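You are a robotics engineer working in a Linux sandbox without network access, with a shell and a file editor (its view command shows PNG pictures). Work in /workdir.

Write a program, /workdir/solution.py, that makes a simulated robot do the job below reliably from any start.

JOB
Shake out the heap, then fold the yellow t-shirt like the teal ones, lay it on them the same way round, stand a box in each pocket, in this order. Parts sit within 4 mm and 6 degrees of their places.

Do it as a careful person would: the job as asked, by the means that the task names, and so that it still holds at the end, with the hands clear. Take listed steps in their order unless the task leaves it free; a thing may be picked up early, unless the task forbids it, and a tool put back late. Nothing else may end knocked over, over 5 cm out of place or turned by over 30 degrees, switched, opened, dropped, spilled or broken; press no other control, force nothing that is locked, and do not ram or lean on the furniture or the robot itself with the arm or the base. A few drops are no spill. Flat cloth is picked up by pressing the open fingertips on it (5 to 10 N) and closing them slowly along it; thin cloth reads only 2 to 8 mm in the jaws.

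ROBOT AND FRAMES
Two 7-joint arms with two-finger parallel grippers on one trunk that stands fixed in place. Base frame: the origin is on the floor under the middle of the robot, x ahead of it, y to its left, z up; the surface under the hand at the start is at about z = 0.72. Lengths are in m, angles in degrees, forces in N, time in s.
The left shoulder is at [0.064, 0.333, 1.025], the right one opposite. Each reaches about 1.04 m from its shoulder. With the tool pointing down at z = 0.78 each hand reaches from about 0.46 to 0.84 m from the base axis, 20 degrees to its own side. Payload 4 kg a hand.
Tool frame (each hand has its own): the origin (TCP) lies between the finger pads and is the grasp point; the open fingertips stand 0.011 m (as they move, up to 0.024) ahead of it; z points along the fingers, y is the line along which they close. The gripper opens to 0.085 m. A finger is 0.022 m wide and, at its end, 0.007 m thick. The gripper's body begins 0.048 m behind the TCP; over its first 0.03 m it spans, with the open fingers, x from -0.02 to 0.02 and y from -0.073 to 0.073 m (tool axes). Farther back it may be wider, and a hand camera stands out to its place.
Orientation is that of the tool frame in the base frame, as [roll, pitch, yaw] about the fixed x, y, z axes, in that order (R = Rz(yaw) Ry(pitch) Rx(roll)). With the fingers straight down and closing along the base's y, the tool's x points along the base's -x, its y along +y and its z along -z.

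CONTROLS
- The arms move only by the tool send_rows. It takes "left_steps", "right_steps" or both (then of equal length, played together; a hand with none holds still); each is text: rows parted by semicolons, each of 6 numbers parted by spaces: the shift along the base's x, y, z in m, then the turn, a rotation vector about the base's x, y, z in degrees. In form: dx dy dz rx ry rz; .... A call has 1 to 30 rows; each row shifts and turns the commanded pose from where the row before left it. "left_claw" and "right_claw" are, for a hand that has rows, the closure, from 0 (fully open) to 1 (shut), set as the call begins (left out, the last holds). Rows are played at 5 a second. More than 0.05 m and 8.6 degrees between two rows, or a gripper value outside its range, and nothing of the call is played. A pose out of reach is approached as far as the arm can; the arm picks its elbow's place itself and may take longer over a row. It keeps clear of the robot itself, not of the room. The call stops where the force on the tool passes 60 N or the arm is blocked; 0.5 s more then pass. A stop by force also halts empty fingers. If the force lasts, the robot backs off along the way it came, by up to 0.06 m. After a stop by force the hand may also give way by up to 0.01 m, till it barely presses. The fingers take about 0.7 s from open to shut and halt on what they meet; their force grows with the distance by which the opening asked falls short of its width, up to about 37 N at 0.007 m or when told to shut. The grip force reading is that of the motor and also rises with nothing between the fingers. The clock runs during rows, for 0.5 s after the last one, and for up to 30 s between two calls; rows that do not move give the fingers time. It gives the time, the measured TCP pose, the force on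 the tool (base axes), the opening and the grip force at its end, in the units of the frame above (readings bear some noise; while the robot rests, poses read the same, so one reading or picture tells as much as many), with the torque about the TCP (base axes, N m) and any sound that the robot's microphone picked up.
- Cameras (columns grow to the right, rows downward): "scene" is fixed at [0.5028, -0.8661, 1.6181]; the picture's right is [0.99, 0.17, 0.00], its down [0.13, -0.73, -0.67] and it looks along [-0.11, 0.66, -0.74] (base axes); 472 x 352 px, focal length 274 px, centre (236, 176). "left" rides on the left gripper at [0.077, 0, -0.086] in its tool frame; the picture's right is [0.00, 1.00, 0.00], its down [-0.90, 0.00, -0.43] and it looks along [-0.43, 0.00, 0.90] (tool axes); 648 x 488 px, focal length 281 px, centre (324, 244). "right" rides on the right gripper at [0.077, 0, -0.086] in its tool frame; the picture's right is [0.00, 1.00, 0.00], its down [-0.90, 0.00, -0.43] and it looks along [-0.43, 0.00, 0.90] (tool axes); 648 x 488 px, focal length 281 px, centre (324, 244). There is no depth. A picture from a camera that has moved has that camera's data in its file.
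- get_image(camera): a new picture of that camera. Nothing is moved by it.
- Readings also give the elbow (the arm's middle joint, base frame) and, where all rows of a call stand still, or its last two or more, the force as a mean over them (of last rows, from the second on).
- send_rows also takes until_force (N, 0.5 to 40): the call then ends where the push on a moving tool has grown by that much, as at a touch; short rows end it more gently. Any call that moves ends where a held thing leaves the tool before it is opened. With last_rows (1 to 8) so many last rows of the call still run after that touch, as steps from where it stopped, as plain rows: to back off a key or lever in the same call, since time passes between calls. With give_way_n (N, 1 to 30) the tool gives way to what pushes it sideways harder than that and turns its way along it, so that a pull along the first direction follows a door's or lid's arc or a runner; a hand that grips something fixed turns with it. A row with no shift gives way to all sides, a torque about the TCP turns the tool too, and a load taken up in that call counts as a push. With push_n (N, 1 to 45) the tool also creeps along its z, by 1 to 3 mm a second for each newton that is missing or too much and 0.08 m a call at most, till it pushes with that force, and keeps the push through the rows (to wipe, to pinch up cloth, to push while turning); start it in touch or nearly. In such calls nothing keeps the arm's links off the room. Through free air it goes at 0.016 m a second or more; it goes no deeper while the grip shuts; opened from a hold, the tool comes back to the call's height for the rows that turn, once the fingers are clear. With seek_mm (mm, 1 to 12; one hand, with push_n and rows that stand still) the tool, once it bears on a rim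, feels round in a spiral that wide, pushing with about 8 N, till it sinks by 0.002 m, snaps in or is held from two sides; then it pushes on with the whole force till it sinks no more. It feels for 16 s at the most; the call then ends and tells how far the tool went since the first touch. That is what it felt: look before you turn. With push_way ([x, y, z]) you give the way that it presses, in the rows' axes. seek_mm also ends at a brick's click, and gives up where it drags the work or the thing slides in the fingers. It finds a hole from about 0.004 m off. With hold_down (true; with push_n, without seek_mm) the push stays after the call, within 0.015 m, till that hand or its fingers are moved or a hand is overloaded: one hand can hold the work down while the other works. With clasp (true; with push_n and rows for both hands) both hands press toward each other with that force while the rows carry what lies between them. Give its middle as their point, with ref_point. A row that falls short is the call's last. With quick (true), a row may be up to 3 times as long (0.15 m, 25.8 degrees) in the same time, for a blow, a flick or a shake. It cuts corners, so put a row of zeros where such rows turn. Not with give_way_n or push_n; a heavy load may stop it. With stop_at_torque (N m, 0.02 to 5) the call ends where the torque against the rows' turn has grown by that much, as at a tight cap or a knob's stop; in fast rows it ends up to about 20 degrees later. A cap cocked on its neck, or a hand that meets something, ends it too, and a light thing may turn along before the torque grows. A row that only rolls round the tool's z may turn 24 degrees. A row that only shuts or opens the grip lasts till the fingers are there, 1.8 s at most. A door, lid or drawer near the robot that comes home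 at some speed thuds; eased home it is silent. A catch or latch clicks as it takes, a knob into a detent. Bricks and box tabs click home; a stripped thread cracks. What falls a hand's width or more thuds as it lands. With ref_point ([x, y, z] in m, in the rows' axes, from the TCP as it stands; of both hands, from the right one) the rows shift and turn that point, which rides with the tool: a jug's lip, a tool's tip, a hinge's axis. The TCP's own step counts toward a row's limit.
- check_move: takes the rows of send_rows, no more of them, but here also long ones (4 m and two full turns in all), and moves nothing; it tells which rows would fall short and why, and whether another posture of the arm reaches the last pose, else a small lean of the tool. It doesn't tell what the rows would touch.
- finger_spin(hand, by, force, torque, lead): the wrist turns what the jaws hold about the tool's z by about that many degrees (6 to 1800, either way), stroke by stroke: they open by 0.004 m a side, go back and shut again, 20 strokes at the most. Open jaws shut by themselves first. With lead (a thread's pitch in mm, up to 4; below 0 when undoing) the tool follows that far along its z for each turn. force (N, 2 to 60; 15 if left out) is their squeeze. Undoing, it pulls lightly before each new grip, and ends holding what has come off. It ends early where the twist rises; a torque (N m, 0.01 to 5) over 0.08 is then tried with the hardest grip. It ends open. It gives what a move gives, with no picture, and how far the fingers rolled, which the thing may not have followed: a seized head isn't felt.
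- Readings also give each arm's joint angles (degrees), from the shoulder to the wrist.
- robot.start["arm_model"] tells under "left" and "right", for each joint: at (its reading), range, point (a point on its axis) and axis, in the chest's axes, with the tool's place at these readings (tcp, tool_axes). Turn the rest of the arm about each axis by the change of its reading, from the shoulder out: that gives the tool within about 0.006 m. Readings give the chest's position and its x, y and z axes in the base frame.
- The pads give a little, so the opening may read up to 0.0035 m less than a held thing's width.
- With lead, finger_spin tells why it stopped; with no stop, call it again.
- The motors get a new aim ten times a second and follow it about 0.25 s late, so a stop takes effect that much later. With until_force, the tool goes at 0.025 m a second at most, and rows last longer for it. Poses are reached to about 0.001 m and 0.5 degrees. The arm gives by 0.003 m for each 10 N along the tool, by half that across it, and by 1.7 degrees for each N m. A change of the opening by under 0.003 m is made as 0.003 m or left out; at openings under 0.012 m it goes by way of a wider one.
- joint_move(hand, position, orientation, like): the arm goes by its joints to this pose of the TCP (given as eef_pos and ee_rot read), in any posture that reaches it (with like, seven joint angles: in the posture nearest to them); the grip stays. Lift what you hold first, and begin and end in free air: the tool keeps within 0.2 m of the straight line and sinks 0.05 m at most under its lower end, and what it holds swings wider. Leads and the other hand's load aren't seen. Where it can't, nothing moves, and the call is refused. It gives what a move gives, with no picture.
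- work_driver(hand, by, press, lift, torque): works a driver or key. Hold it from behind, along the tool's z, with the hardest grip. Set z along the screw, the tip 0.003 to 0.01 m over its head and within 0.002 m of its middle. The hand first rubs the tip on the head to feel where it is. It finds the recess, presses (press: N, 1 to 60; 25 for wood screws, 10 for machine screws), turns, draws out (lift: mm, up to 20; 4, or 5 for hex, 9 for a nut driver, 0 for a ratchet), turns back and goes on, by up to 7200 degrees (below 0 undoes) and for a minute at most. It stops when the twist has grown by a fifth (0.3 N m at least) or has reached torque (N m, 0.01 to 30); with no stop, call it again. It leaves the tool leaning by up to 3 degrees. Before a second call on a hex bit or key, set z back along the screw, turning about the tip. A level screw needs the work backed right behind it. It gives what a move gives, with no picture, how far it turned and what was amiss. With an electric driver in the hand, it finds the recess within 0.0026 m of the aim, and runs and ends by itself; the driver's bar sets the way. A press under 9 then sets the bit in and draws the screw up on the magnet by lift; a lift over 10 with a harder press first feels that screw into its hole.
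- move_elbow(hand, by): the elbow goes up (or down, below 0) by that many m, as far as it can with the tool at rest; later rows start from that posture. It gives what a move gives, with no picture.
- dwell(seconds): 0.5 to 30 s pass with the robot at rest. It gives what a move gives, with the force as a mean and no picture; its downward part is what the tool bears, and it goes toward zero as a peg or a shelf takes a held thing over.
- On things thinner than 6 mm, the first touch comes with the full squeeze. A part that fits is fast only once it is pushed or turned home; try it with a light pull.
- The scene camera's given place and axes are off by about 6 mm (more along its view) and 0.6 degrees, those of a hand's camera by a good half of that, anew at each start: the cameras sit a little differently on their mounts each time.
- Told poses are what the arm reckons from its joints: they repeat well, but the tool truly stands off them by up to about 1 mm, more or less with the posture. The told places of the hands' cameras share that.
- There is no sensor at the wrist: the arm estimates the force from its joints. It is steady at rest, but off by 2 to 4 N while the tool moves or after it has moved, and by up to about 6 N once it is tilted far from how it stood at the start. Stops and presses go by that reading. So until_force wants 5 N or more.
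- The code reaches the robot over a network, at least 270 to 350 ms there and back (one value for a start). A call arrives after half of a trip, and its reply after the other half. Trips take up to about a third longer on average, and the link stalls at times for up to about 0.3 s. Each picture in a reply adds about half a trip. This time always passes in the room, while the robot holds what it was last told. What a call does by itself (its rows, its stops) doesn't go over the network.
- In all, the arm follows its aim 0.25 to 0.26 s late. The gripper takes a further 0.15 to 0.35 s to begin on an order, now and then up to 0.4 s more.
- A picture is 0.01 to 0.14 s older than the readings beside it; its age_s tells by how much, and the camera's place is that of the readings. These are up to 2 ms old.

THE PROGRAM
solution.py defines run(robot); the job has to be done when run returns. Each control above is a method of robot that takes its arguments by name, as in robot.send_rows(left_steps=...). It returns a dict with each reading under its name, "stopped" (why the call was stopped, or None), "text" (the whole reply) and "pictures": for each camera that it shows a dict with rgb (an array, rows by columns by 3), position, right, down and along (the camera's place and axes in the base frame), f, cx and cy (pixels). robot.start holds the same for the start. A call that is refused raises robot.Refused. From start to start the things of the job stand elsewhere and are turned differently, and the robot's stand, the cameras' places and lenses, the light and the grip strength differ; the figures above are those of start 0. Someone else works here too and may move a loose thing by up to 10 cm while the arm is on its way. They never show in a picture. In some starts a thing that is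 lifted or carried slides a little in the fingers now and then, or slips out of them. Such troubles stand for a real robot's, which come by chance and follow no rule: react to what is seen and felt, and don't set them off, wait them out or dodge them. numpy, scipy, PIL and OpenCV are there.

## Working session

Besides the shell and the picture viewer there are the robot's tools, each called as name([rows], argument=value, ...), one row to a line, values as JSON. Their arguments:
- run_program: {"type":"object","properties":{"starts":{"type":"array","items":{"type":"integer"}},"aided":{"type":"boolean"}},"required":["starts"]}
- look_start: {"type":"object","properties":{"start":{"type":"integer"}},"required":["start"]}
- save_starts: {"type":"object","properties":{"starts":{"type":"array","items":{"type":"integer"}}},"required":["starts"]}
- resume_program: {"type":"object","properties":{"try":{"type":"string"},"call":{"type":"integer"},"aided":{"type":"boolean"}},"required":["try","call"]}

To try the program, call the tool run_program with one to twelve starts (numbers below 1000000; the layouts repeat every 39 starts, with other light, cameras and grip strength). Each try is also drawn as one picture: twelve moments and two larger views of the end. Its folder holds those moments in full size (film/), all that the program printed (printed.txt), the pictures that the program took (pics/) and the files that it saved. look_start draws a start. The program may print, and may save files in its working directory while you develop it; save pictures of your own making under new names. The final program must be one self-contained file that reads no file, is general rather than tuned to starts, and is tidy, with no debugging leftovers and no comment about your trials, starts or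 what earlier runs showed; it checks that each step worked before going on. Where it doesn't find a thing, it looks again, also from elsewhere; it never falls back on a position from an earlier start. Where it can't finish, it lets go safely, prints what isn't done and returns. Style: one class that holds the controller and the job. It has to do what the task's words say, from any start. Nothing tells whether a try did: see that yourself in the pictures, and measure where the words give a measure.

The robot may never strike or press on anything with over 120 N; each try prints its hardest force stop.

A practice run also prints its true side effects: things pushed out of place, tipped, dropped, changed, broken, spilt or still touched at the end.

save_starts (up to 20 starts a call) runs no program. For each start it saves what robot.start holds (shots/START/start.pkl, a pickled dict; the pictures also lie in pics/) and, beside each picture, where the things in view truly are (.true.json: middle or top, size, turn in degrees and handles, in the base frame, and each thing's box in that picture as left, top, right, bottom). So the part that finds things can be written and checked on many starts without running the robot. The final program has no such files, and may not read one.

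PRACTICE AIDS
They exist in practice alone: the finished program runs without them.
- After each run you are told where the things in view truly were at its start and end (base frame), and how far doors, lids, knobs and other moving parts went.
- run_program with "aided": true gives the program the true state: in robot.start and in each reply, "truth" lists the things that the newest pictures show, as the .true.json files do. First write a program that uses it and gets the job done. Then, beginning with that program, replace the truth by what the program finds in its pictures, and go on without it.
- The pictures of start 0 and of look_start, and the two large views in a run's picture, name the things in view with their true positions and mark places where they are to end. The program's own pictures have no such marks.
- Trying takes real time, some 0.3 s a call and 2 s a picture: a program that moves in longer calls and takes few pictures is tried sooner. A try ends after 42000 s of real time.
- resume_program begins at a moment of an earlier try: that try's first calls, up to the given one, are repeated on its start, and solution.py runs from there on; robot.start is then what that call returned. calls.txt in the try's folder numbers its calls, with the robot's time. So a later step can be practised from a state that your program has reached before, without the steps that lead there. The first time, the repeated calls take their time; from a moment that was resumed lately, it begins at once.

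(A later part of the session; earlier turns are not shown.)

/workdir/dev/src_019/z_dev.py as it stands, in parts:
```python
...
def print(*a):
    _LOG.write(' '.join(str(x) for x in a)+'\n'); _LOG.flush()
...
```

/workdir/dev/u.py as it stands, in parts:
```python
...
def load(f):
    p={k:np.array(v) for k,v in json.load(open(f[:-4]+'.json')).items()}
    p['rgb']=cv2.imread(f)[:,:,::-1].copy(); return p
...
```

View /workdir/dev/a.png

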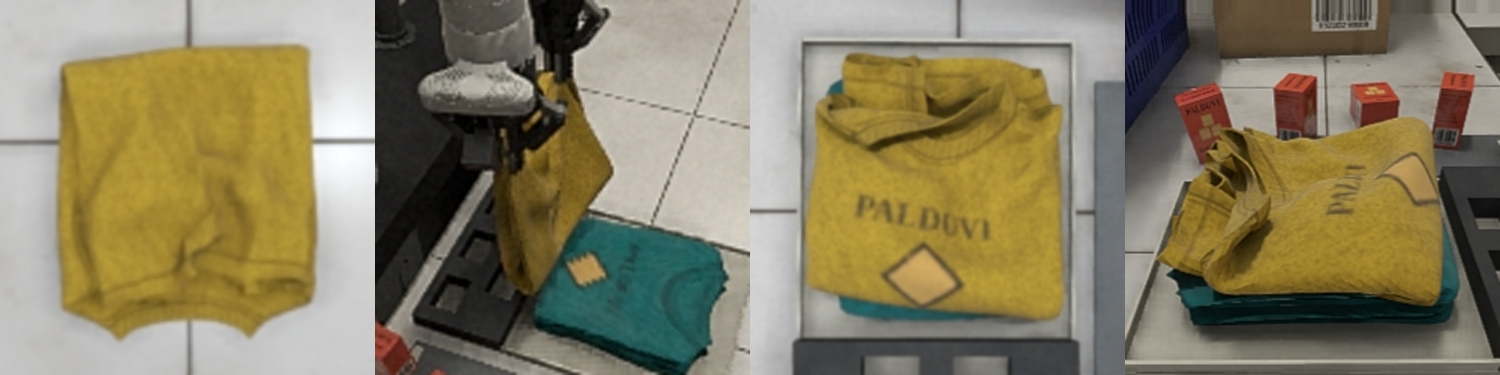

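```bash
cd /workdir/dev; cat src/c_see.py src/d_boxes.py
```

```text
    # ------------------------------------------------------------------ measuring pockets and boxes

    @staticmethod
    def read(image, pixels):
        """A one-channel image's values at any array of pixels."""
        return ndimage.map_coordinates(image, [pixels[..., 1], pixels[..., 0]], order=1, mode="nearest")

    @staticmethod
    def in_view(picture, pixels, rows=CLEAR_ROWS):
        return (pixels.min(-1) > 2) & (pixels[..., 0] < 2 * picture.cx - 3) & (pixels[..., 1] < rows)

    def edge_pixels(self, picture, points, along, inside):
        """Where points on edges appear, and the ways across these edges, away from inside."""
        pixels = self.project(picture, points)
        normals = (self.project(picture, points + 0.001 * along) - pixels)[..., ::-1] * [1, -1]
        normals *= np.sign(((pixels - self.project(picture, inside)) * normals).sum(-1, keepdims=True))
        return pixels, normals / (np.linalg.norm(normals, axis=-1, keepdims=True) + 1e-9)

    def fit_edges(self, pictures, shade, model, spread, reaches):
        """Changes a model, by about `spread` at most, till its edges lie where a shade of the pictures
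        falls off. Returns the change, and the share of the edges that were found in their places."""
        change, share = np.zeros(len(spread)), 0.0
        for reach in reaches:
            steps, found = np.arange(-reach, reach + 0.1, 0.25), []
            for picture in pictures:
                pixels, normals, used = model(change, picture)
                values = self.read(getattr(picture, shade), pixels[:, None] + steps[:, None] * normals[:, None])
                fall = -4 * ndimage.gaussian_filter1d(values, 2, order=1, mode="nearest")
                peak = np.argmax(fall * (1 - 0.5 * (steps / reach) ** 2), axis=1)
                found.append((pixels + steps[peak, None] * normals, normals, used, used & (fall.max(1) > 0.02)))

            def misses(c):
                return np.concatenate([((model(c, picture)[0] - pixels) * normals).sum(1)[clear]
                                       for picture, (pixels, normals, _, clear) in zip(pictures, found)])

            change = least_squares(lambda c: np.r_[misses(c), 0.5 * c / spread], change, x_scale=spread,
                                   loss="cauchy", f_scale=reach / 3, max_nfev=15).x
            share = (abs(misses(change)) < 1).sum() / max(sum(used.sum() for _, _, used, _ in found), 1)
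        return change, share

    def pockets(self, block):
        """The middles of the pockets' floors. A block is x, y, z and yaw."""
        return block[:3] - POCKET_DEPTH * Z + POCKETS @ self.upright(block[3]).T

    @staticmethod
    def upright(yaw):
        return Rotation.from_euler("z", yaw, degrees=True).as_matrix()

    def rim_edges(self, picture, block):
        """The edges of the block's grey top. Beyond each lies a darker wall, or else a paler floor."""
        axes = self.upright(block[3])
        outward = np.repeat([X, -X, Y, -Y], 5, axis=0)
        along = np.cross(Z, outward)
        ring = outward / 2 + along * np.tile(np.linspace(-0.36, 0.36, 5), 4)[:, None]
        points = block[:3] + np.vstack([*(POCKETS[:, None] + ring * POCKET), BLOCK_MIDDLE + ring * BLOCK]) @ axes.T
        beyond = np.vstack([-outward] * len(POCKETS) + [outward]) @ axes.T
        wall = ((picture.position - points) * beyond).sum(1, keepdims=True) / (picture.position[2] - block[2])
        pixels, normals = self.edge_pixels(picture, points, np.cross(Z, beyond), points - 0.01 * beyond * np.sign(wall))
        hidden = sum(self.read(picture.orange, pixels + step * normals) for step in (-4, 0, 4)) > 0
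        return pixels, normals, self.in_view(picture, pixels) & ~hidden & (abs(wall[:, 0] - 0.035) > 0.045)

    def refit_block(self, pictures, block, spread, reaches):
        change, share = self.fit_edges(pictures, "brightness", lambda c, p: self.rim_edges(p, block + c),
                                       np.array([spread, spread, 0.0005, 300 * spread]), reaches)
        return block + change, share

    def find_block(self, picture, near, yaw):
        """The block's rough place: where its pockets are pale, or hold boxes, and all round them is dark."""
        points, colour = self.top_view(picture, self.at(near, POCKET_RIM), 0.25)
        pale = np.minimum(ndimage.uniform_filter(colour[..., 0], 4), 0.9)

        def beside(image, offset):
            return np.roll(image, -np.round(offset[:2] / 0.002).astype(int), (0, 1))

        options = []
        for turned in yaw + np.arange(-15, 16, 3.0):
            axes = self.upright(turned)
            hole = np.min([pale - (beside(pale, d) + beside(pale, -d)) / 2 for d in (axes * (POCKET / 2 + 0.009)).T[:2]], 0)
            score = np.sum([np.minimum(beside(hole, middle), 0.25) for middle in POCKETS @ axes.T], 0)
            score = ndimage.uniform_filter(score, 5)
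            options.append((score.max(), np.r_[points.reshape(-1, 3)[score.argmax()], turned]))
        score, block = max(options, key=lambda option: option[0])
        return block if score > 0.8 else None

    def box_edges(self, picture, centre, axes, rows=CLEAR_ROWS):
        """Points on the edges of a box, or of many, and which of them lie on its outline."""
        sides = np.array([np.roll([0, a, b], k) for k in range(3) for a in (1, -1) for b in (1, -1)]).repeat(5, 0)
        along = 1.0 - abs(sides)
        points = (sides / 2 + along * np.tile(np.linspace(-0.4, 0.4, 5), 12)[:, None]) * (BOX - 2 * BOX_ROUNDING)
        centre, turned = centre[..., None, :], np.swapaxes(axes, -1, -2)
        facing = ((picture.position - centre) @ axes * sides > BOX / 2).sum(-1)
        points = centre + points @ turned
        pixels, normals = self.edge_pixels(picture, points, along @ turned, centre)
        pixels += normals * BOX_ROUNDING * picture.f / ((points - picture.position) @ picture.along)[..., None]
        sunk = (points - self.block[:3]) @ self.upright(self.block[3]) - BLOCK_MIDDLE
        sunk = (abs(sunk) < BLOCK / 2)[..., :2].all(-1) & (sunk[..., 2] < 0.003)
        return pixels, normals, (facing == 1) & ~sunk & self.in_view(picture, pixels, rows)

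    def refit_box(self, pictures, box, spread, reaches=(6, 4, 2, 2), rows=CLEAR_ROWS):
        """The box moved onto its outline in the pictures; spread is in m and degrees, in its own axes."""
        def moved(change):
            return (box.centre + box.axes @ change[:3],
                    box.axes @ Rotation.from_rotvec(change[3:], degrees=True).as_matrix())

        change, share = self.fit_edges(pictures, "unprinted", lambda c, p: self.box_edges(p, *moved(c), rows),
                                       np.array(spread, float), reaches)
        centre, axes = moved(change)
        return SimpleNamespace(centre=centre, axes=axes, share=share)

    def resting(self, yaws, tilts=(90,)):
        """The axes of a box that stands, or is tipped onto its back or its side, at each yaw."""
        rests = Rotation.from_rotvec([0 * X] + [tilt * way for tilt in tilts for way in (X, Y)], degrees=True).as_matrix()
        return np.array([self.upright(yaw) @ rest for rest in rests for yaw in yaws])

    def find_box(self, pictures, foot):
        """The box whose outline fits the pictures best near a point on the surface, or None.
        On the block it may hang in a pocket at any slant."""
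        ticks = np.arange(-0.021, 0.022, 0.003)
        lifts, tilts = ((0, -0.012), (90, 25, -25, 55, -55)) if foot[2] == POCKET_RIM else ((0.002,), (90,))
        places = foot + np.stack(np.meshgrid(ticks, ticks, lifts), -1).reshape(-1, 3)
        masks = [ndimage.gaussian_filter(picture.orange, 1) for picture in pictures]
        guesses = []
        for axes in self.resting(range(0, 180, 12), tilts):
            centres, score = places + abs(axes[2]) @ BOX / 2 * Z, 0
            for picture, mask in zip(pictures, masks):
                pixels, normals, used = self.box_edges(picture, centres, axes)
                step = 2 * self.read(mask, pixels - 3 * normals) - self.read(mask, pixels + 3 * normals)
                score = score + (step * used).sum(1) / np.maximum(used.sum(1), 20)
            guesses.append((score.max(), SimpleNamespace(centre=centres[score.argmax()], axes=axes)))
        guesses.sort(key=lambda guess: -guess[0])
        box = max((self.refit_box(pictures, guess, [0.005] * 3 + [6] * 3) for _, guess in guesses[:5]),
                  key=lambda box: box.share)
        if self.top_sign(pictures, box) < (0 if box.axes[2, 2] < 0.7 else -0.5):
            box.axes = box.axes * [1, -1, -1]
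        return box if box.share > 0.5 else None

    def top_sign(self, pictures, box):
        """Above zero where the print is the right way up: the stack of wafers on a broad face
        narrows upward, and the barcode on a narrow face is at the bottom."""
        marks = {0: [(0, u, v) for u in (-0.005, 0, 0.005) for v in (-0.022, -0.019)],
                 1: [(u, 0, v) for u, v in ((-0.01, -0.007), (-0.01, -0.004), (0.01, -0.007), (0.01, -0.004),
                                            (-0.003, 0.012), (0.003, 0.012))]}
        signs = []
        for picture in pictures:
            view = self.unit(picture.position - box.centre) @ box.axes
            k = int(abs(view[1]) > abs(view[0]))
            face = np.array(marks[k]) + np.sign(view[k]) * BOX[k] / 2 * np.eye(3)[k]
            pale, plain = (self.read(picture.redness, self.project(picture, box.centre + face * flip @ box.axes.T)).mean()
                           for flip in ([1, 1, 1], [1, 1, -1]))
            signs.append((plain - pale) / (plain + pale + 0.1) * (abs(view[k]) > 0.3))
        return np.mean(signs)

    def orange(self, pictures, points):
        """Which points are orange in every picture that shows them, glare aside, and in half of them at least."""
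        shown, red, other = np.zeros((3,) + points.shape[:-1])
        for picture in pictures:
            pixels = self.project(picture, points)
            inside, orange = self.in_view(picture, pixels), self.read(picture.orange, pixels) > 0.5
            shown += inside
            red += inside & orange
            other += inside & ~orange & (self.read(picture.glare, pixels) < 0.5)
        return (shown > 1) & (2 * red >= shown) & (other == 0)

    # ------------------------------------------------------------------ looking at pockets and boxes

    def look(self, target, offset, yaw=180):
        """A picture of the target by the right hand's camera, from about that offset and at about that yaw.
        No two looks are from quite the same place, so that glare never hides a thing for long."""
        offset = offset + np.r_[self.chance.uniform(-0.02, 0.02, 2), 0]
        grids = np.meshgrid(np.arange(30, 331, 15.0), np.arange(-45, 46, 5.0), np.arange(-60, 46, 5.0), [0, 0.04, 0.08, 0.14])
        *angles, drawn = (g.ravel() for g in grids)
        angles = np.transpose(angles)
        axes = self.frame(angles)
        camera = target + offset + drawn[:, None] * self.unit(self.at(SHOULDER["right"] + 0.45 * X - target, 0) + 1e-6)
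        ray = ((target - camera)[:, None] @ axes)[:, 0]
        down, across = np.degrees(np.arctan2(ray[:, :2], ray[:, 2:])).T
        tcp = camera - axes @ CAMERA
        cost = (10 * self.strain("right", tcp, axes) + abs(down + 8) + 0.4 * abs(across) + 300 * drawn
                + 0.15 * abs(angles[:, 0] - yaw) + 0.2 * np.hypot(angles[:, 1], angles[:, 2]))
        self.stand({"right": np.c_[tcp, angles][np.argmin(cost)]})
        return self.picture("right")

    def calibrate(self):
        """Finds the block, and from differently turned pictures of it, how the camera sits on the hand."""
        yaw = self.azimuth(self.collar) - 90
        near = self.at(self.pile - 0.19 * self.collar, POCKET_RIM)
        for height in (0.32, 0.38, 0.44):
            pictures = [self.look(near, height * Z)]
            block = self.find_block(pictures[0], near, yaw)
            if block is None:
                continue
            near = block[:3] + self.upright(block[3]) @ BLOCK_MIDDLE
            pictures += [self.look(near, np.array([x, y, 0.21]), turn)
                         for x, y, turn in ((0.02, 0.12, 255), (0.08, 0, 180), (0.02, -0.1, 105))]
            change, share = self.fit_edges(
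                pictures, "brightness", lambda c, p: self.rim_edges(self.remounted(p, c[4:]), block + c[:4]),
                np.array([0.005, 0.005, 0.001, 1] + [0.004] * 3 + [0.005] * 3), (14, 10, 6, 4, 2, 2))
            self.note(f"calib {(block + change[:4]).round(4)} {change[4:].round(4)} {share:.2f}")
            if share > 0.6:
                self.block = self.first_block = block + change[:4]
                self.mount["right"] = change[4:]
                return
        raise self.Failed("the pockets are not to be seen")

    def see_pockets(self):
        """Checks the block's place. Returns the pictures, and which pockets hold a box as they should."""
        for _ in range(3):
            pictures = [self.look(self.pockets(self.block).mean(0), np.array([0.02, y, 0.27])) for y in (0.07, -0.07)]
            block, share = self.refit_block(pictures, self.block, 0.002, (5, 3, 2))
            self.note(f"pockets {(block - self.block).round(4)} {share:.2f}")
            if share > 0.5:
                self.block, self.collar = block, self.way(block[3] + 90)
                self.pile = self.at(block[:3] + 0.22 * self.collar, PILE_TOP)
                return pictures, np.array([self.sits(pictures, k) for k in range(len(POCKETS))])
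            block = self.find_block(self.look(self.block[:3], 0.4 * Z), self.block, self.block[3])
            if block is not None:
                self.block = self.refit_block(pictures, block, 0.005, (8, 5, 3))[0]
        raise self.Failed("the pockets are not to be seen")

    def seat(self, block, pocket, turn=0):
        """The pose of a box that stands in a pocket."""
        return SimpleNamespace(centre=self.pockets(block)[pocket] + BOX[2] / 2 * Z, axes=self.upright(block[3] + turn),
                               pocket=pocket, turn=turn, cost=3 * pocket)

    def sits(self, pictures, pocket):
        """Whether a box stands upright on the pocket's floor."""
        seat = self.seat(self.block, pocket)
        if not self.orange(pictures, seat.centre + np.outer([0, 0.01, 0.02], Z)).any():
            return False
        box = self.refit_box(pictures, seat, [0.002] * 3 + [0.5] * 3)
        off, turn = self.mismatch(box, seat)
        self.note(f"sits {pocket} [{off * 1e3:.1f}] {turn:.1f} {box.share:.2f}")
        return box.share > 0.75 and off < 0.007 and turn < 8

    @staticmethod
    def mismatch(box, other):
        """How far the tops of two boxes are apart, and by how much one is turned against the other."""
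        apart = box.centre - other.centre + (box.axes - other.axes)[:, 2] * BOX[2] / 2
        return np.linalg.norm(apart), np.degrees(Rotation.from_matrix(other.axes.T @ box.axes).magnitude())
< truncated lines 241-244 >
        axes, heights = self.upright(self.block[3]), np.full(points.shape[:2], TABLE)
        things = [(self.at(self.block, 0) + 0.163 * axes[:, 1], (0.25, 0.39), POCKET_RIM), (self.pile, (0.21, 0.25), PILE_TOP + 0.04)]
        things += [(floor, BOX[:2], SEATED_TOP) for floor in self.pockets(self.block)[seated]]
        for middle, size, top in things:
            heights[(abs((points - middle) @ axes[:, :2]) < np.array(size) / 2).all(-1)] = top
        points[..., 2] = heights
        return points

    def loose(self, pictures, ground):
        """Where on the ground loose boxes are, and a point under each."""
        raised = ndimage.maximum_filter(ground[..., 2] == SEATED_TOP, 11)
        covered = self.orange(pictures, ground + 0.02 * Z) & ~raised
        depth, feet = ndimage.gaussian_filter(0.002 * ndimage.distance_transform_edt(covered), 2), []
        while depth.max() > 0.008:
            feet.append(ground.reshape(-1, 3)[depth.argmax()])
            depth[np.linalg.norm((ground - feet[-1])[..., :2], axis=-1) < 0.036] = 0
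        return covered, feet

    def survey_boxes(self, pictures, ground):
        """Looks for loose boxes to the tray's right, and failing that on it and to its left."""
        for y in (-0.24, 0, 0.26):
            pictures = pictures + [self.look(self.at(self.pile + [x, y, 0], TABLE), np.array([0, side, 0.46]))
                                   for x, side in ((-0.14, -0.07), (0.06, -0.07), (0.06, 0.1), (-0.14, 0.1))]
            covered, feet = self.loose(pictures, ground)
            if feet:
                return covered, sorted(feet, key=lambda foot: (-foot[2], foot[0]))
        raise self.Failed("no box is to be seen for the empty pockets")

    def see_box(self, foot, ground):
        """The box near a point, or None, and the ground that its neighbours cover."""
        pictures = [self.look(foot + 0.03 * Z, np.array([x, y, 0.24])) for x, y in ((-0.06, 0.08), (0.04, 0.02), (-0.03, -0.09))]
        covered, feet = self.loose(pictures, ground)
        feet = [f for f in feet if np.linalg.norm((f - foot)[:2]) < 0.035]
        return (self.find_box(pictures, feet[0]) if feet else None), covered

    # ------------------------------------------------------------------ handling boxes

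    def tool_for(self, box, grasp):
        """The TCP and the tool's axes that go with a box's pose, for a grasp in the box's frame."""
        return box.centre + (box.axes @ grasp.tcp[..., None])[..., 0], box.axes @ grasp.axes

    def grasps(self):
        """All grasps near an end of a box, across its width or its depth."""
        angles = np.array([(yaw, 0, lean) for yaw in (0, 90, 180, 270) for lean in range(-174, 181, 6)], float)
        axes = self.frame(angles)
        end = np.where(abs(angles[:, 2:]) > 90, -Z, Z)
        return SimpleNamespace(tcp=end * (BOX[2] / 2 - 0.017) - 0.012 * axes[..., 2], axes=axes,
                               width=abs(axes[..., 1]) @ BOX, lean=np.minimum(abs(angles[:, 2]), 180 - abs(angles[:, 2])))

    def hindrance(self, box, grasps, play, heights):
        """For each grasp of a box, a cost that is zero where the arm reaches it and the hand, its jaws
        open by that much play, touches nothing."""
        tcp, axes = self.tool_for(box, grasps)
        finger = np.array([(x, s * y, z) for x in (-0.011, 0, 0.011) for s in (1, -1)
                           for y, z in ((0.002, 0.02), (0.007, 0.02), (0.008, 0), (0.012, -0.017), (0.026, -0.03))])
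        body = [(x, y, -0.048) for x in (-0.02, 0.02) for y in np.linspace(-0.073, 0.073, 7)]
        body += [0.044 * self.way(a) + z * Z for a in range(0, 360, 45) for z in (-0.08, -0.12, -0.16)]
        body += [CAMERA + [x, y, z] for x in (-0.02, 0.02) for y in (-0.03, 0, 0.03) for z in (-0.02, 0.02)]
        spread = np.sign(finger * Y) * (grasps.width[:, None, None] + play) / 2
        points = tcp[:, None] + np.hstack([finger + spread, np.tile(body, (len(tcp), 1, 1))]) @ axes.transpose(0, 2, 1)
        depth = np.maximum(heights(points) + 0.001 - points[..., 2], 0).max(1)
        aloft = np.c_[tcp[:, :2], np.full(len(tcp), CARRY_HEIGHT)]
        return 1000 * depth + self.strain("right", tcp, axes) + self.strain("right", aloft, axes)

    def goals(self, seated, heights):
        """Where a box may be put: into a pocket, or else on clear table, standing or lying, to be taken anew."""
        goals = [self.seat(self.block, k, turn) for k, floor in enumerate(self.pockets(self.block)) for turn in (0, 180)
                 if not seated[k] and heights(floor) <= POCKET_RIM]
        around = np.array([r * self.way(a) for r in (0.02, 0.05, 0.07) for a in range(0, 360, 20)])
        spots = [self.at(self.pile + [x, y, 0], TABLE) for y in (-0.33, -0.39) for x in np.arange(-0.2, 0.11, 0.05)]
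        spots = [spot for spot in spots if heights(spot + around).max() == TABLE]
        for spot in sorted(spots, key=lambda spot: abs(np.linalg.norm((spot - SHOULDER["right"])[:2]) - 0.47))[:3]:
            goals += [SimpleNamespace(centre=spot + abs(axes[2]) @ BOX / 2 * Z, axes=axes, pocket=None,
                                      cost=100 + 100 * (axes[2, 2] < 0.5))
                      for axes in self.resting(range(0, 360, 30))]
        return goals

    def plan_box(self, box, covered, ground, seated):
        """The best (cost, grasp, goal) for a box."""
        own = (abs((ground + 0.02 * Z - box.centre) @ box.axes) < BOX / 2 + 0.006).all(-1)
        others = ndimage.binary_opening(covered & ~own, iterations=3)
        tops = ndimage.maximum_filter(ground[..., 2] + 0.072 * others, 3)

        def heights(points):
            cells = np.clip(np.round((points - ground[0, 0])[..., :2] / 0.002).astype(int), 0, np.array(tops.shape) - 1)
            return tops[cells[..., 0], cells[..., 1]]

        grasps, options = self.grasps(), []
        taking = (30 * self.hindrance(box, grasps, 0.008, heights) + 0.4 * grasps.lean
                  + self.chance.uniform(0, 2, len(grasps.lean))
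                  + np.minimum(5 * self.hindrance(box, grasps, 0.02, heights), 30))
        goals = self.goals(seated, heights)
        putting = [30 * self.hindrance(goal, grasps, 0.008, heights) for goal in goals]
        for goal, there in zip(goals, putting):
            better = [costs for other, costs in zip(goals, putting) if other.cost < goal.cost - 50]
            costs = taking + there + goal.cost + ((there + np.min(better, axis=0)).min() if better else 0)
            for k in np.argsort(costs)[:3]:
                grasp = SimpleNamespace(tcp=grasps.tcp[k], axes=grasps.axes[k], width=grasps.width[k])
                ends = [self.unwound("right", self.aloft(self.as_pose(*self.tool_for(b, grasp)))) for b in (box, goal)]
                path = np.linspace(*ends, 7)
                cost = (costs[k] + 3 * self.strain("right", path[:, :3], self.frame(path[:, 3:])).max()
                        + 0.04 * sum(abs(end[3] - 180) for end in ends))
                options.append((cost, grasp, goal))
        return min(options, key=lambda option: option[0], default=(np.inf, None, None))

    @staticmethod
    def aloft(pose):
        return np.r_[pose[:2], CARRY_HEIGHT, pose[3:]]

    def see_held(self, picture, grasp):
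        """Corrects the grasp by how the box shows between the fingers, and returns the box."""
        pose = self.pose("right")
        axes = self.frame(pose[3:]) @ grasp.axes.T
        closing = abs(grasp.axes[:, 1])
        spread = np.r_[0.005 - 0.004 * closing, 1 + 6 * closing]
        prior = SimpleNamespace(centre=pose[:3] - axes @ grasp.tcp, axes=axes)
        box = self.refit_box([picture], prior, spread, (36, 18, 8, 4, 3), rows=410)
        self.held(prior, box, grasp)
        if box.share < 0.4:
            raise self.Failed("the box is not held as it should be")
        grasp.tcp, grasp.axes = (pose[:3] - box.centre) @ box.axes, box.axes.T @ self.frame(pose[3:])
        return box

    def feel_down(self, pose, force=7):
        """Goes down to a pose, or till something is touched. Returns by how much it stays above it."""
        for _ in range(2):
            self.move({"right": [pose]}, step=0.005, until_force=force)
            if self.pose("right")[2] - pose[2] < 0.004 or self.now["right_wrist_force"][2] > force - 3:
                break
        return self.pose("right")[2] - pose[2]

    def take_box(self, box, grasp):
        """Looks at the box once more from just above it, grips it lightly and lifts it."""
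        up = box.axes[:, np.argmax(abs(box.axes[2]))]
        back = np.r_[0.05 * up * np.sign(up[2]), 0, 0, 0]
        pose = self.as_pose(*self.tool_for(box, grasp))
        self.stand({"right": self.aloft(pose + back)})
        self.go({"right": [pose + back]}, {"right": grasp.width + 0.016}, rest=1)
        seen = self.refit_box([self.picture("right")], box, [0.002] * 3 + [1] * 3, (14, 8, 4, 3), rows=410)
        self.note(f"hover {((seen.centre - box.centre) * 1e3).round(1)} {seen.share:.2f}")
        if seen.share < 0.45 or np.linalg.norm(seen.centre - box.centre) > 0.007:
            raise self.Failed("the box is no longer where it was")
        pose[:2] += (seen.centre - box.centre)[:2]
        self.go({"right": [pose + back / 1.6]})
        if self.feel_down(pose) > 0.005:
            raise self.Failed("something is in the fingers' way")
        self.jaws({"right": grasp.width - SQUEEZE})
        self.jaws({"right": grasp.width - SQUEEZE}, rows=2)
        self.gripping = True
        self.go({"right": [pose + back / 2, self.aloft(pose + back)]}, step=0.03)
        self.see_held(self.picture("right"), grasp)

    def corner_first(self, seat, grasp):
        """Poses that dip one corner of the tilted box into the pocket, slide it into the pocket's corner,
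        and there set the box upright. The tray is light, so the corner is chosen to nudge it back, if at all."""
        options = []
        for corner in np.array([(1, 1, 0), (1, -1, 0), (-1, 1, 0), (-1, -1, 0)]):
            nook = seat.centre + seat.axes @ (corner * POCKET / 2) + (POCKET_DEPTH - BOX[2] / 2) * Z
            poses = []
            for inset, height, tilted in ((5, 6, 1), (5, -5, 1), (5, -5.5, 1), (1.4, -6, 1), (1.4, -6, 1),
                                          (0.9, -6, 0.6), (0.5, -6, 0.3), (0.5, -6, 0), (1, -10, 0)):
                axes = seat.axes @ Rotation.from_rotvec(tilted * np.cross(Z, corner) * [11, 8, 0], degrees=True).as_matrix()
                centre = nook + (height * Z - inset * seat.axes @ corner) / 1000 - axes @ ((corner - Z) * BOX / 2)
                poses.append(self.as_pose(*self.tool_for(SimpleNamespace(centre=centre, axes=axes), grasp)))
            strain = self.strain("right", poses[1][:3], self.frame(poses[1][3:]))
            drift = (self.block - self.first_block)[:3] @ seat.axes @ corner
            options.append((strain + 1000 * drift - 0.5 * corner @ grasp.axes[:, 0], poses))
        return min(options, key=lambda option: option[0])[1]

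    def put_box(self, goal, grasp):
        """Lines the held box up with its goal by sight, lowers it, sees that it is there, and lets go."""
        def over(height):
            return self.as_pose(*self.tool_for(goal, grasp)) + np.r_[height * Z, 0, 0, 0]

        self.go({"right": [self.aloft(over(0))]}, step=0.035)
        for _ in range(5):
            aim = over(POCKET_DEPTH + 0.014)
            self.go({"right": [self.at_least(self.pose("right"), aim[2]), aim]}, step=0.02, rest=1)
            picture = self.picture("right")
            self.see_held(picture, grasp)
            if goal.pocket is None:
                if self.feel_down(over(-0.002)) < 0.009:
                    return self.free_box(grasp)
                continue
            block, share = self.refit_block([picture], self.block, 0.001, (8, 4, 3))
            self.note(f"rim {((block - self.block) * 1e3).round(1)} {share:.2f}")
            if share < 0.3:
                raise self.Failed("the pockets are no longer where they were")
            goal = self.seat(block, goal.pocket, goal.turn)
            if np.linalg.norm(self.wrap(over(POCKET_DEPTH + 0.014) - aim) / [1, 1, 1, 1000, 1000, 1000]) > 0.008:
                continue
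            self.go({"right": self.corner_first(goal, grasp)}, step=0.004)
            above = self.feel_down(over(0), force=12)
            box = self.refit_box([self.picture("right")], goal, [0.004] * 3 + [1] * 3, (18, 8, 4, 3), rows=410)
            off, turn = self.mismatch(box, goal)
            self.held(goal, box, grasp)
            self.note(f"above {above:.4f} off {off:.4f} turn {turn:.0f} {box.share:.2f}")
            if above < 0.008 and off < 0.009 and turn < 12 and box.share > 0.3:
                return self.free_box(grasp)
        raise self.Failed("the box would not go down into its place")

    @staticmethod
    def at_least(pose, z):
        return np.r_[pose[:2], max(pose[2], z), pose[3:]]

    def free_box(self, grasp):
        self.jaws({"right": grasp.width + 0.01})
        self.gripping = False
        self.go({"right": [self.aloft(self.pose("right"))]}, step=0.025)

    def move_box(self, box, grasp, goal):
        """Takes a box to its goal. If that fails with the box in hand, puts it back where it was."""
        try:
            self.take_box(box, grasp)
            self.put_box(goal, grasp)
        except self.Failed as trouble:
            print(trouble)
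            self.move({"right": [self.aloft(self.pose("right"))]}, step=0.025)
            if self.gripping and self.now["right_grip_force"] > 2:
                pose = self.as_pose(*self.tool_for(box, grasp))
                self.move({"right": [self.aloft(pose), pose + np.r_[0.04 * Z, 0, 0, 0]]}, step=0.03)
                self.feel_down(pose)
                self.free_box(grasp)
            self.gripping = False

    def is_seated(self, box):
        return any(off < 0.007 and turn < 8 for off, turn in (self.mismatch(box, self.seat(self.block, k, turn))
                                                               for k in range(len(POCKETS)) for turn in (0, 180)))

    def fill_pockets(self):
        self.calibrate()
        for _ in range(12):
            pictures, seated = self.see_pockets()
            if seated.all():
                return
            ground = self.ground(seated)
            covered, feet = self.survey_boxes(pictures, ground)
            options = []
            for foot in feet:
                box, near = self.see_box(foot, ground)
                if box and not self.is_seated(box):
                    options.append((*self.plan_box(box, covered | near, ground, seated), box))
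                    self.report(box, *options[-1][:3])
                    if options[-1][0] < 100:
                        break
            cost, grasp, goal, box = min(options, key=lambda option: option[0], default=(np.inf,) * 4)
            if cost < 600:
                self.move_box(box, grasp, goal)
        raise self.Failed("not every pocket holds a box")
```

```bash
cd /workdir/dev; cat src/z_dev.py src/x4.py src/x5.py src/x3.py mk.sh ed.py w.py
```

```text
import time
_LOG=open('log.txt','w')
def print(*a):
    _LOG.write(' '.join(str(x) for x in a)+'\n'); _LOG.flush()
KEYS={(-0.047, 0.536): 0, (0.01, 0.445): 1, (0.2, 0.506): 2, (0.042, 0.401): 3, (0.012, 0.524): 4, (0.072, 0.533): 5, (-0.071, 0.522): 6, (-0.01, 0.455): 7, (0.005, 0.472): 8, (0.039, 0.489): 9, (0.009, 0.47): 10, (0.063, 0.451): 11, (0.074, 0.523): 12, (0.065, 0.47): 13, (-0.041, 0.434): 14, (0.039, 0.44): 15, (-0.017, 0.471): 16, (0.019, 0.491): 17, (-0.008, 0.472): 18, (0.05, 0.449): 19, (0.041, 0.488): 20, (-0.079, 0.208): 21, (-0.003, 0.499): 22, (0.087, 0.497): 23, (0.002, 0.47): 24, (0.026, 0.421): 25, (-0.032, 0.334): 26, (0.015, 0.464): 27, (0.08, 0.499): 28, (0.066, 0.458): 29, (-0.003, 0.545): 30, (-0.051, 0.468): 31, (0.115, 0.452): 32, (0.021, 0.519): 33, (0.071, 0.527): 34, (0.058, 0.494): 35, (0.021, 0.497): 36, (-0.029, 0.523): 37, (0.0, 0.448): 38}
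class Spy:
    def __init__(s,r): s.r=r; s.start=r.start; s.Refused=r.Refused; s.n=0; s.cloth=True; s.truth=r.start.get('truth')
    def __getattr__(s,k):
        def f(**a):
            s.n+=1; o=getattr(s.r,k)(**a)
            if k=='get_image':
                s.truth=o.get('truth'); T=[t for t in s.truth or [] if t['name'].startswith('yellow')]
                T and s.cloth and print('  #%d pic'%s.n,a['camera'],'open',T[0]['lies_open'],'top',T[0]['top_z'],'mid',T[0]['centre'],'size',np.linalg.norm(np.diff(np.array(T[0]['corners'])[:3,:2],axis=0),axis=1).round(3),'neck',T[0]['neck'],*([T[0]['corners']] if T[0]['top_z']>.78 and T[0]['lies_open']>.22 else []))
            else:
                odd=[q[:60] for q in o if 'out of reach' in q or 'short' in q]
                if odd or o['stopped'] and 'as was asked' not in o['stopped']: print('  #%d !!'%s.n,odd,(o['stopped'] or '')[:90],*[np.round(o[h+'_joint angles']).astype(int).tolist() for h in HANDS])
            return o
        return f
class Dev(Job):
    def note(s,tag):
        o=s.now; print('#%d t=%.0f'%(s.robot.n,o['time']),tag,*['| %s %s F%s gap %.4f j%s'%(h[0],np.round(s.pose(h)*[1e3,1e3,1e3,1,1,1]).astype(int).tolist(),np.round(o[h+'_wrist_force']).astype(int).tolist(),o[h+'_finger_gap'],np.round(o[h+'_joint angles'][2::2]+o[h+'_joint angles'][5:6]).astype(int).tolist()) for h in HANDS if o[h+'_finger_gap']<0.075])
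    def held(s,prior,box,grasp):
        import pickle
        T=[t for t in s.robot.truth or [] if t['name']=='wafer cube box']; q=min(T,key=lambda q:np.linalg.norm(q['centre']-box.centre)) if T else None
        s.dump=getattr(s,'dump',[])+[dict(n=s.robot.n,prior=prior,box=box,grasp=SimpleNamespace(**vars(grasp)),pose=s.pose('right'),true=q,mount=s.mount['right'],block=s.block)]; pickle.dump(s.dump,open('held.pkl','wb'))
        R=s.frame(s.pose('right')[3:])
        s.note(f"held {((box.centre-prior.centre)@R*1e3).round(1)} {Rotation.from_matrix(R.T@box.axes@prior.axes.T@R).as_rotvec(degrees=True).round(0)} {box.share:.2f} "+(f"err {((box.centre-q['centre'])@R*1e3).round(1)} tilt {np.degrees(np.arccos(box.axes[2,2])):.0f}/{q['tilt']}" if q else ''))
    def report(s,box,cost,grasp,goal):
        T=[t for t in s.robot.truth or [] if t['name']=='wafer cube box']; e=''
        if T: q=min(T,key=lambda q:np.linalg.norm(q['centre']-box.centre)); e='err %s yaw %d truetilt %d'%(((box.centre-q['centre'])*1e3).round(1),s.wrap(s.azimuth(box.axes[:,0])-q['yaw'],180),q['tilt'])
        print('box',box.centre.round(3),'tilt %d share %.2f'%(np.degrees(np.arccos(box.axes[2,2])),box.share),e,'cost %.0f'%cost,*([] if goal is None else [goal.pocket,round(grasp.width,3),*[np.round(s.as_pose(*s.tool_for(b,grasp))*[1e3,1e3,1e3,1,1,1]).astype(int).tolist() for b in (box,goal)]]))
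def which(o): return min(KEYS.items(),key=lambda kv:abs(kv[0][0]-o['left_eef_pos'][1])+abs(kv[0][1]-o['right_eef_pos'][0]))[1]
def resumed(robot,tx,ty,**v):
    j=Dev(Spy(robot)); j.v=v; j.collar=X; j.pile=np.array([tx+0.052,ty+0.003,PILE_TOP]); front=j.pile[0]-0.255
    j.near=float(np.clip(0.31,front+0.005,front+0.04)); j.area=np.array([j.near+BODY_LENGTH/2,j.pile[1]+0.45,TABLE]); return j
def run(robot):
    j=Dev(Spy(robot)); k=[14,6,7,26,2,11,21,27,3,24,25,31].index(which(j.now))
    j.v=dict(turns=8,sleeve=[(.008,.035,.016,.025),(.03,.035,.012,.04),(.008,.024,.012,.04)][k%3],lay=[(.045,.016,.008,.04,0.02),(.06,.024,.008,.055,0.02),(.036,.012,.006,.03,0.014),(.045,.016,.002,.05,0.014)][k//3])
    print(j.v)
    try:
        j.survey(); j.lay_on_pile(*j.fold(*j.shake_out()))
    except j.Failed as e: print('FAILED',e); j.let_go()
    j.robot.cloth=False
    try: j.stand({'left':j.parked('left')}); j.fill_pockets()
    except j.Failed as e: print('FAILED',e)
    j.note('end')
def run(robot):
    j=resumed(robot,.46,-.38,spin_z=.005,hem_short=.078,lay=(.04,.024,.016,.035,.008,.012))
    try:
        shirt=j.see_shirt(); frame=j.rectangle(shirt,X); frame.origin=frame.origin-frame.length/2*frame.up
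        shirt=j.fold_half(shirt,frame); packet=j.rectangle(shirt,frame.up); j.note(f"packet {packet}")
        j.lay_on_pile(*j.turn_round(packet))
    except j.Failed as e: print('FAILED',e); j.let_go()
def run(robot):
    j=Dev(Spy(robot))
    try: j.survey(); j.fill_pockets()
    except j.Failed as e: print('FAILED',e)
    j.note('end')
#!/bin/bash
cd /workdir/dev/src; cat "$@" > /workdir/solution.py; python3 -m py_compile /workdir/solution.py
def sub(p,a,b):
    s=open(p).read(); assert s.count(a)==1,(p,a,s.count(a)); open(p,'w').write(s.replace(a,b))
def between(p,a,b,new):
    s=open(p).read(); i=s.index(a); j=s.index(b,i) if b else len(s); open(p,'w').write(s[:i]+new+s[j:])
A,B,C,D,ZD=('/workdir/dev/src/'+n for n in ('a_core.py','b_cloth.py','c_see.py','d_boxes.py','z_dev.py'))
from off import *
# w.py run : packet views + final views of a resumed run
d=glob.glob(f'../runs/{sys.argv[1]}_start*')[0]; s=int(d.split('start')[1]); t=tray(s); J=mod('a_core.py').Job(NS(start={})); n=375
fs=sorted(glob.glob(d+'/pics/*.png'),key=lambda f:int(f.split('/')[-1].split('_')[0])); P=np.array([t[0]+.057,t[1],.79])
def crop(f,pt,r):
    p=pic(J,f); c=J.project(p,np.array(pt)); return cv2.resize(cv2.getRectSubPix(p.rgb[:,:,::-1].copy(),(2*r,2*r),(float(c[0]),float(c[1]))),(n,n),interpolation=cv2.INTER_CUBIC)
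sc=[f for f in fs if 'scene' in f][-2:]; L=[f for f in fs if 'left' in f]; R=[f for f in fs if 'right' in f]
p=pic(J,L[-2]); sh=J.patch(p,J.is_yellow,np.array([t[0]+0.05,t[1]+0.45,0.722]),0.7)
grid([cv2.resize(canvas(J,p,sh.centre,.15,.001)[0],(n,n)),crop(sc[0],P+[-.1,0,.1],70),cv2.resize(canvas(J,pic(J,R[-1]),P,.15,.001)[0],(n,n)),crop(L[-1],P,125)],4)
```

```bash
cd /workdir; ls runs/022_start7 runs/022_start7/pics | head -60; python3 - <<'E'
import json,glob
f=sorted(glob.glob('/workdir/shots/7/**/*scene*.true.json',recursive=True))[0]
d=json.load(open(f))
for t in (d if isinstance(d,list) else d.get('things',d)):
    print({k:v for k,v in t.items() if k not in('box',)} if isinstance(t,dict) else t)
E
```

```text
runs/022_start7:
calls.txt
film
film.png
log.txt
pics
printed.txt
solution.py

runs/022_start7/pics:
080_left.json
080_left.png
082_left.json
082_left.png
092_left.json
092_left.png
099_left.json
099_left.png
101_right.json
101_right.png
108_scene.json
108_scene.png
110_scene.json
110_scene.png
117_right.json
117_right.png
119_left.json
119_left.png
{'name': 'yellow t-shirt', 'centre': [0.708, 0.423, 0.752], 'corners': [[0.83, 0.459, 0.728], [0.762, 0.518, 0.722], [0.603, 0.361, 0.723], [0.649, 0.326, 0.724]], 'top_z': 0.831, 'own_corners': [[0.705, 0.343, 0.721], [0.704, 0.416, 0.721], [0.811, 0.463, 0.721], [0.626, 0.375, 0.721]], 'lies_open': 0.2, 'neck': [0.739, 0.504, 0.725]}
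{'name': 'wafer cube box', 'centre': [0.27, -0.57, 0.756], 'size': [0.048, 0.034, 0.062], 'yaw': -13.0, 'tilt': 11, 'foot_top_z': [0.72, 0.791]}
{'name': 'wafer cube box', 'centre': [0.358, -0.609, 0.757], 'size': [0.048, 0.034, 0.062], 'yaw': 75.0, 'tilt': 0, 'foot_top_z': [0.726, 0.788]}
{'name': 'wafer cube box', 'centre': [0.536, -0.608, 0.757], 'size': [0.048, 0.034, 0.062], 'yaw': 72.0, 'tilt': 0, 'foot_top_z': [0.726, 0.788]}
{'name': 'wafer cube box', 'centre': [0.44, -0.68, 0.737], 'size': [0.048, 0.034, 0.062], 'yaw': -170.0, 'tilt': 90, 'foot_top_z': [0.72, 0.754]}
{'name': 'wafer cube box', 'centre': [0.635, -0.583, 0.755], 'size': [0.048, 0.034, 0.062], 'yaw': 21.0, 'tilt': 9, 'foot_top_z': [0.72, 0.79]}
{'name': 'cubes board', 'centre': [0.45, -0.575, 0.723], 'size': [0.1, 0.34, 0.006], 'yaw': -90.0, 'tilt': 0, 'foot_top_z': [0.72, 0.726]}
{'name': 'folded teal t-shirt', 'centre': [0.517, -0.378, 0.755], 'size': [0.189, 0.229, 0.021], 'yaw': -90.0, 'tilt': 0, 'foot_top_z': [0.745, 0.766]}
{'name': 'folded teal t-shirt', 'centre': [0.52, -0.382, 0.734], 'size': [0.189, 0.229, 0.021], 'yaw': -90.0, 'tilt': 0, 'foot_top_z': [0.722, 0.746]}
{'name': 'prize tray', 'centre': [0.46, -0.38, 0.733], 'size': [0.25, 0.39, 0.026], 'yaw': -90.0, 'tilt': 0, 'foot_top_z': [0.72, 0.746]}
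{'name': 'strawberry wafer multipack', 'centre': [0.801, -0.606, 0.977], 'size': [0.187, 0.065, 0.088], 'yaw': 87.0, 'tilt': 0, 'foot_top_z': [0.933, 1.021]}
{'name': 'pandan wafer multipack', 'centre': [0.801, -0.609, 0.889], 'size': [0.187, 0.065, 0.088], 'yaw': 87.0, 'tilt': 0, 'foot_top_z': [0.845, 0.933]}
{'name': 'left full carton flap', 'centre': [0.534, -0.905, 1.122], 'handles': [[0.531, -0.887, 1.085]], 'moves': 'turns', 'axis': [-1.0, -0.08, 0.0], 'pivot': [0.535, -0.932, 1.17], 'now': 243.0, 'shut_open': [0.0, 190.0]}
{'name': 'near empty carton flap', 'centre': [0.779, -0.285, 1.004], 'handles': [[0.746, -0.27, 0.983]], 'moves': 'turns', 'axis': [0.03, -1.0, 0.0], 'pivot': [0.816, -0.268, 1.024], 'now': 212.0, 'shut_open': [0.0, 190.0]}
{'name': 'strawberry wafer multipack', 'centre': [0.867, -0.608, 0.977], 'size': [0.187, 0.065, 0.088], 'yaw': 87.0, 'tilt': 0, 'foot_top_z': [0.933, 1.021]}
{'name': 'strawberry wafer multipack', 'centre': [0.867, -0.615, 0.889], 'size': [0.187, 0.065, 0.088], 'yaw': 87.0, 'tilt': 0, 'foot_top_z': [0.845, 0.933]}
```

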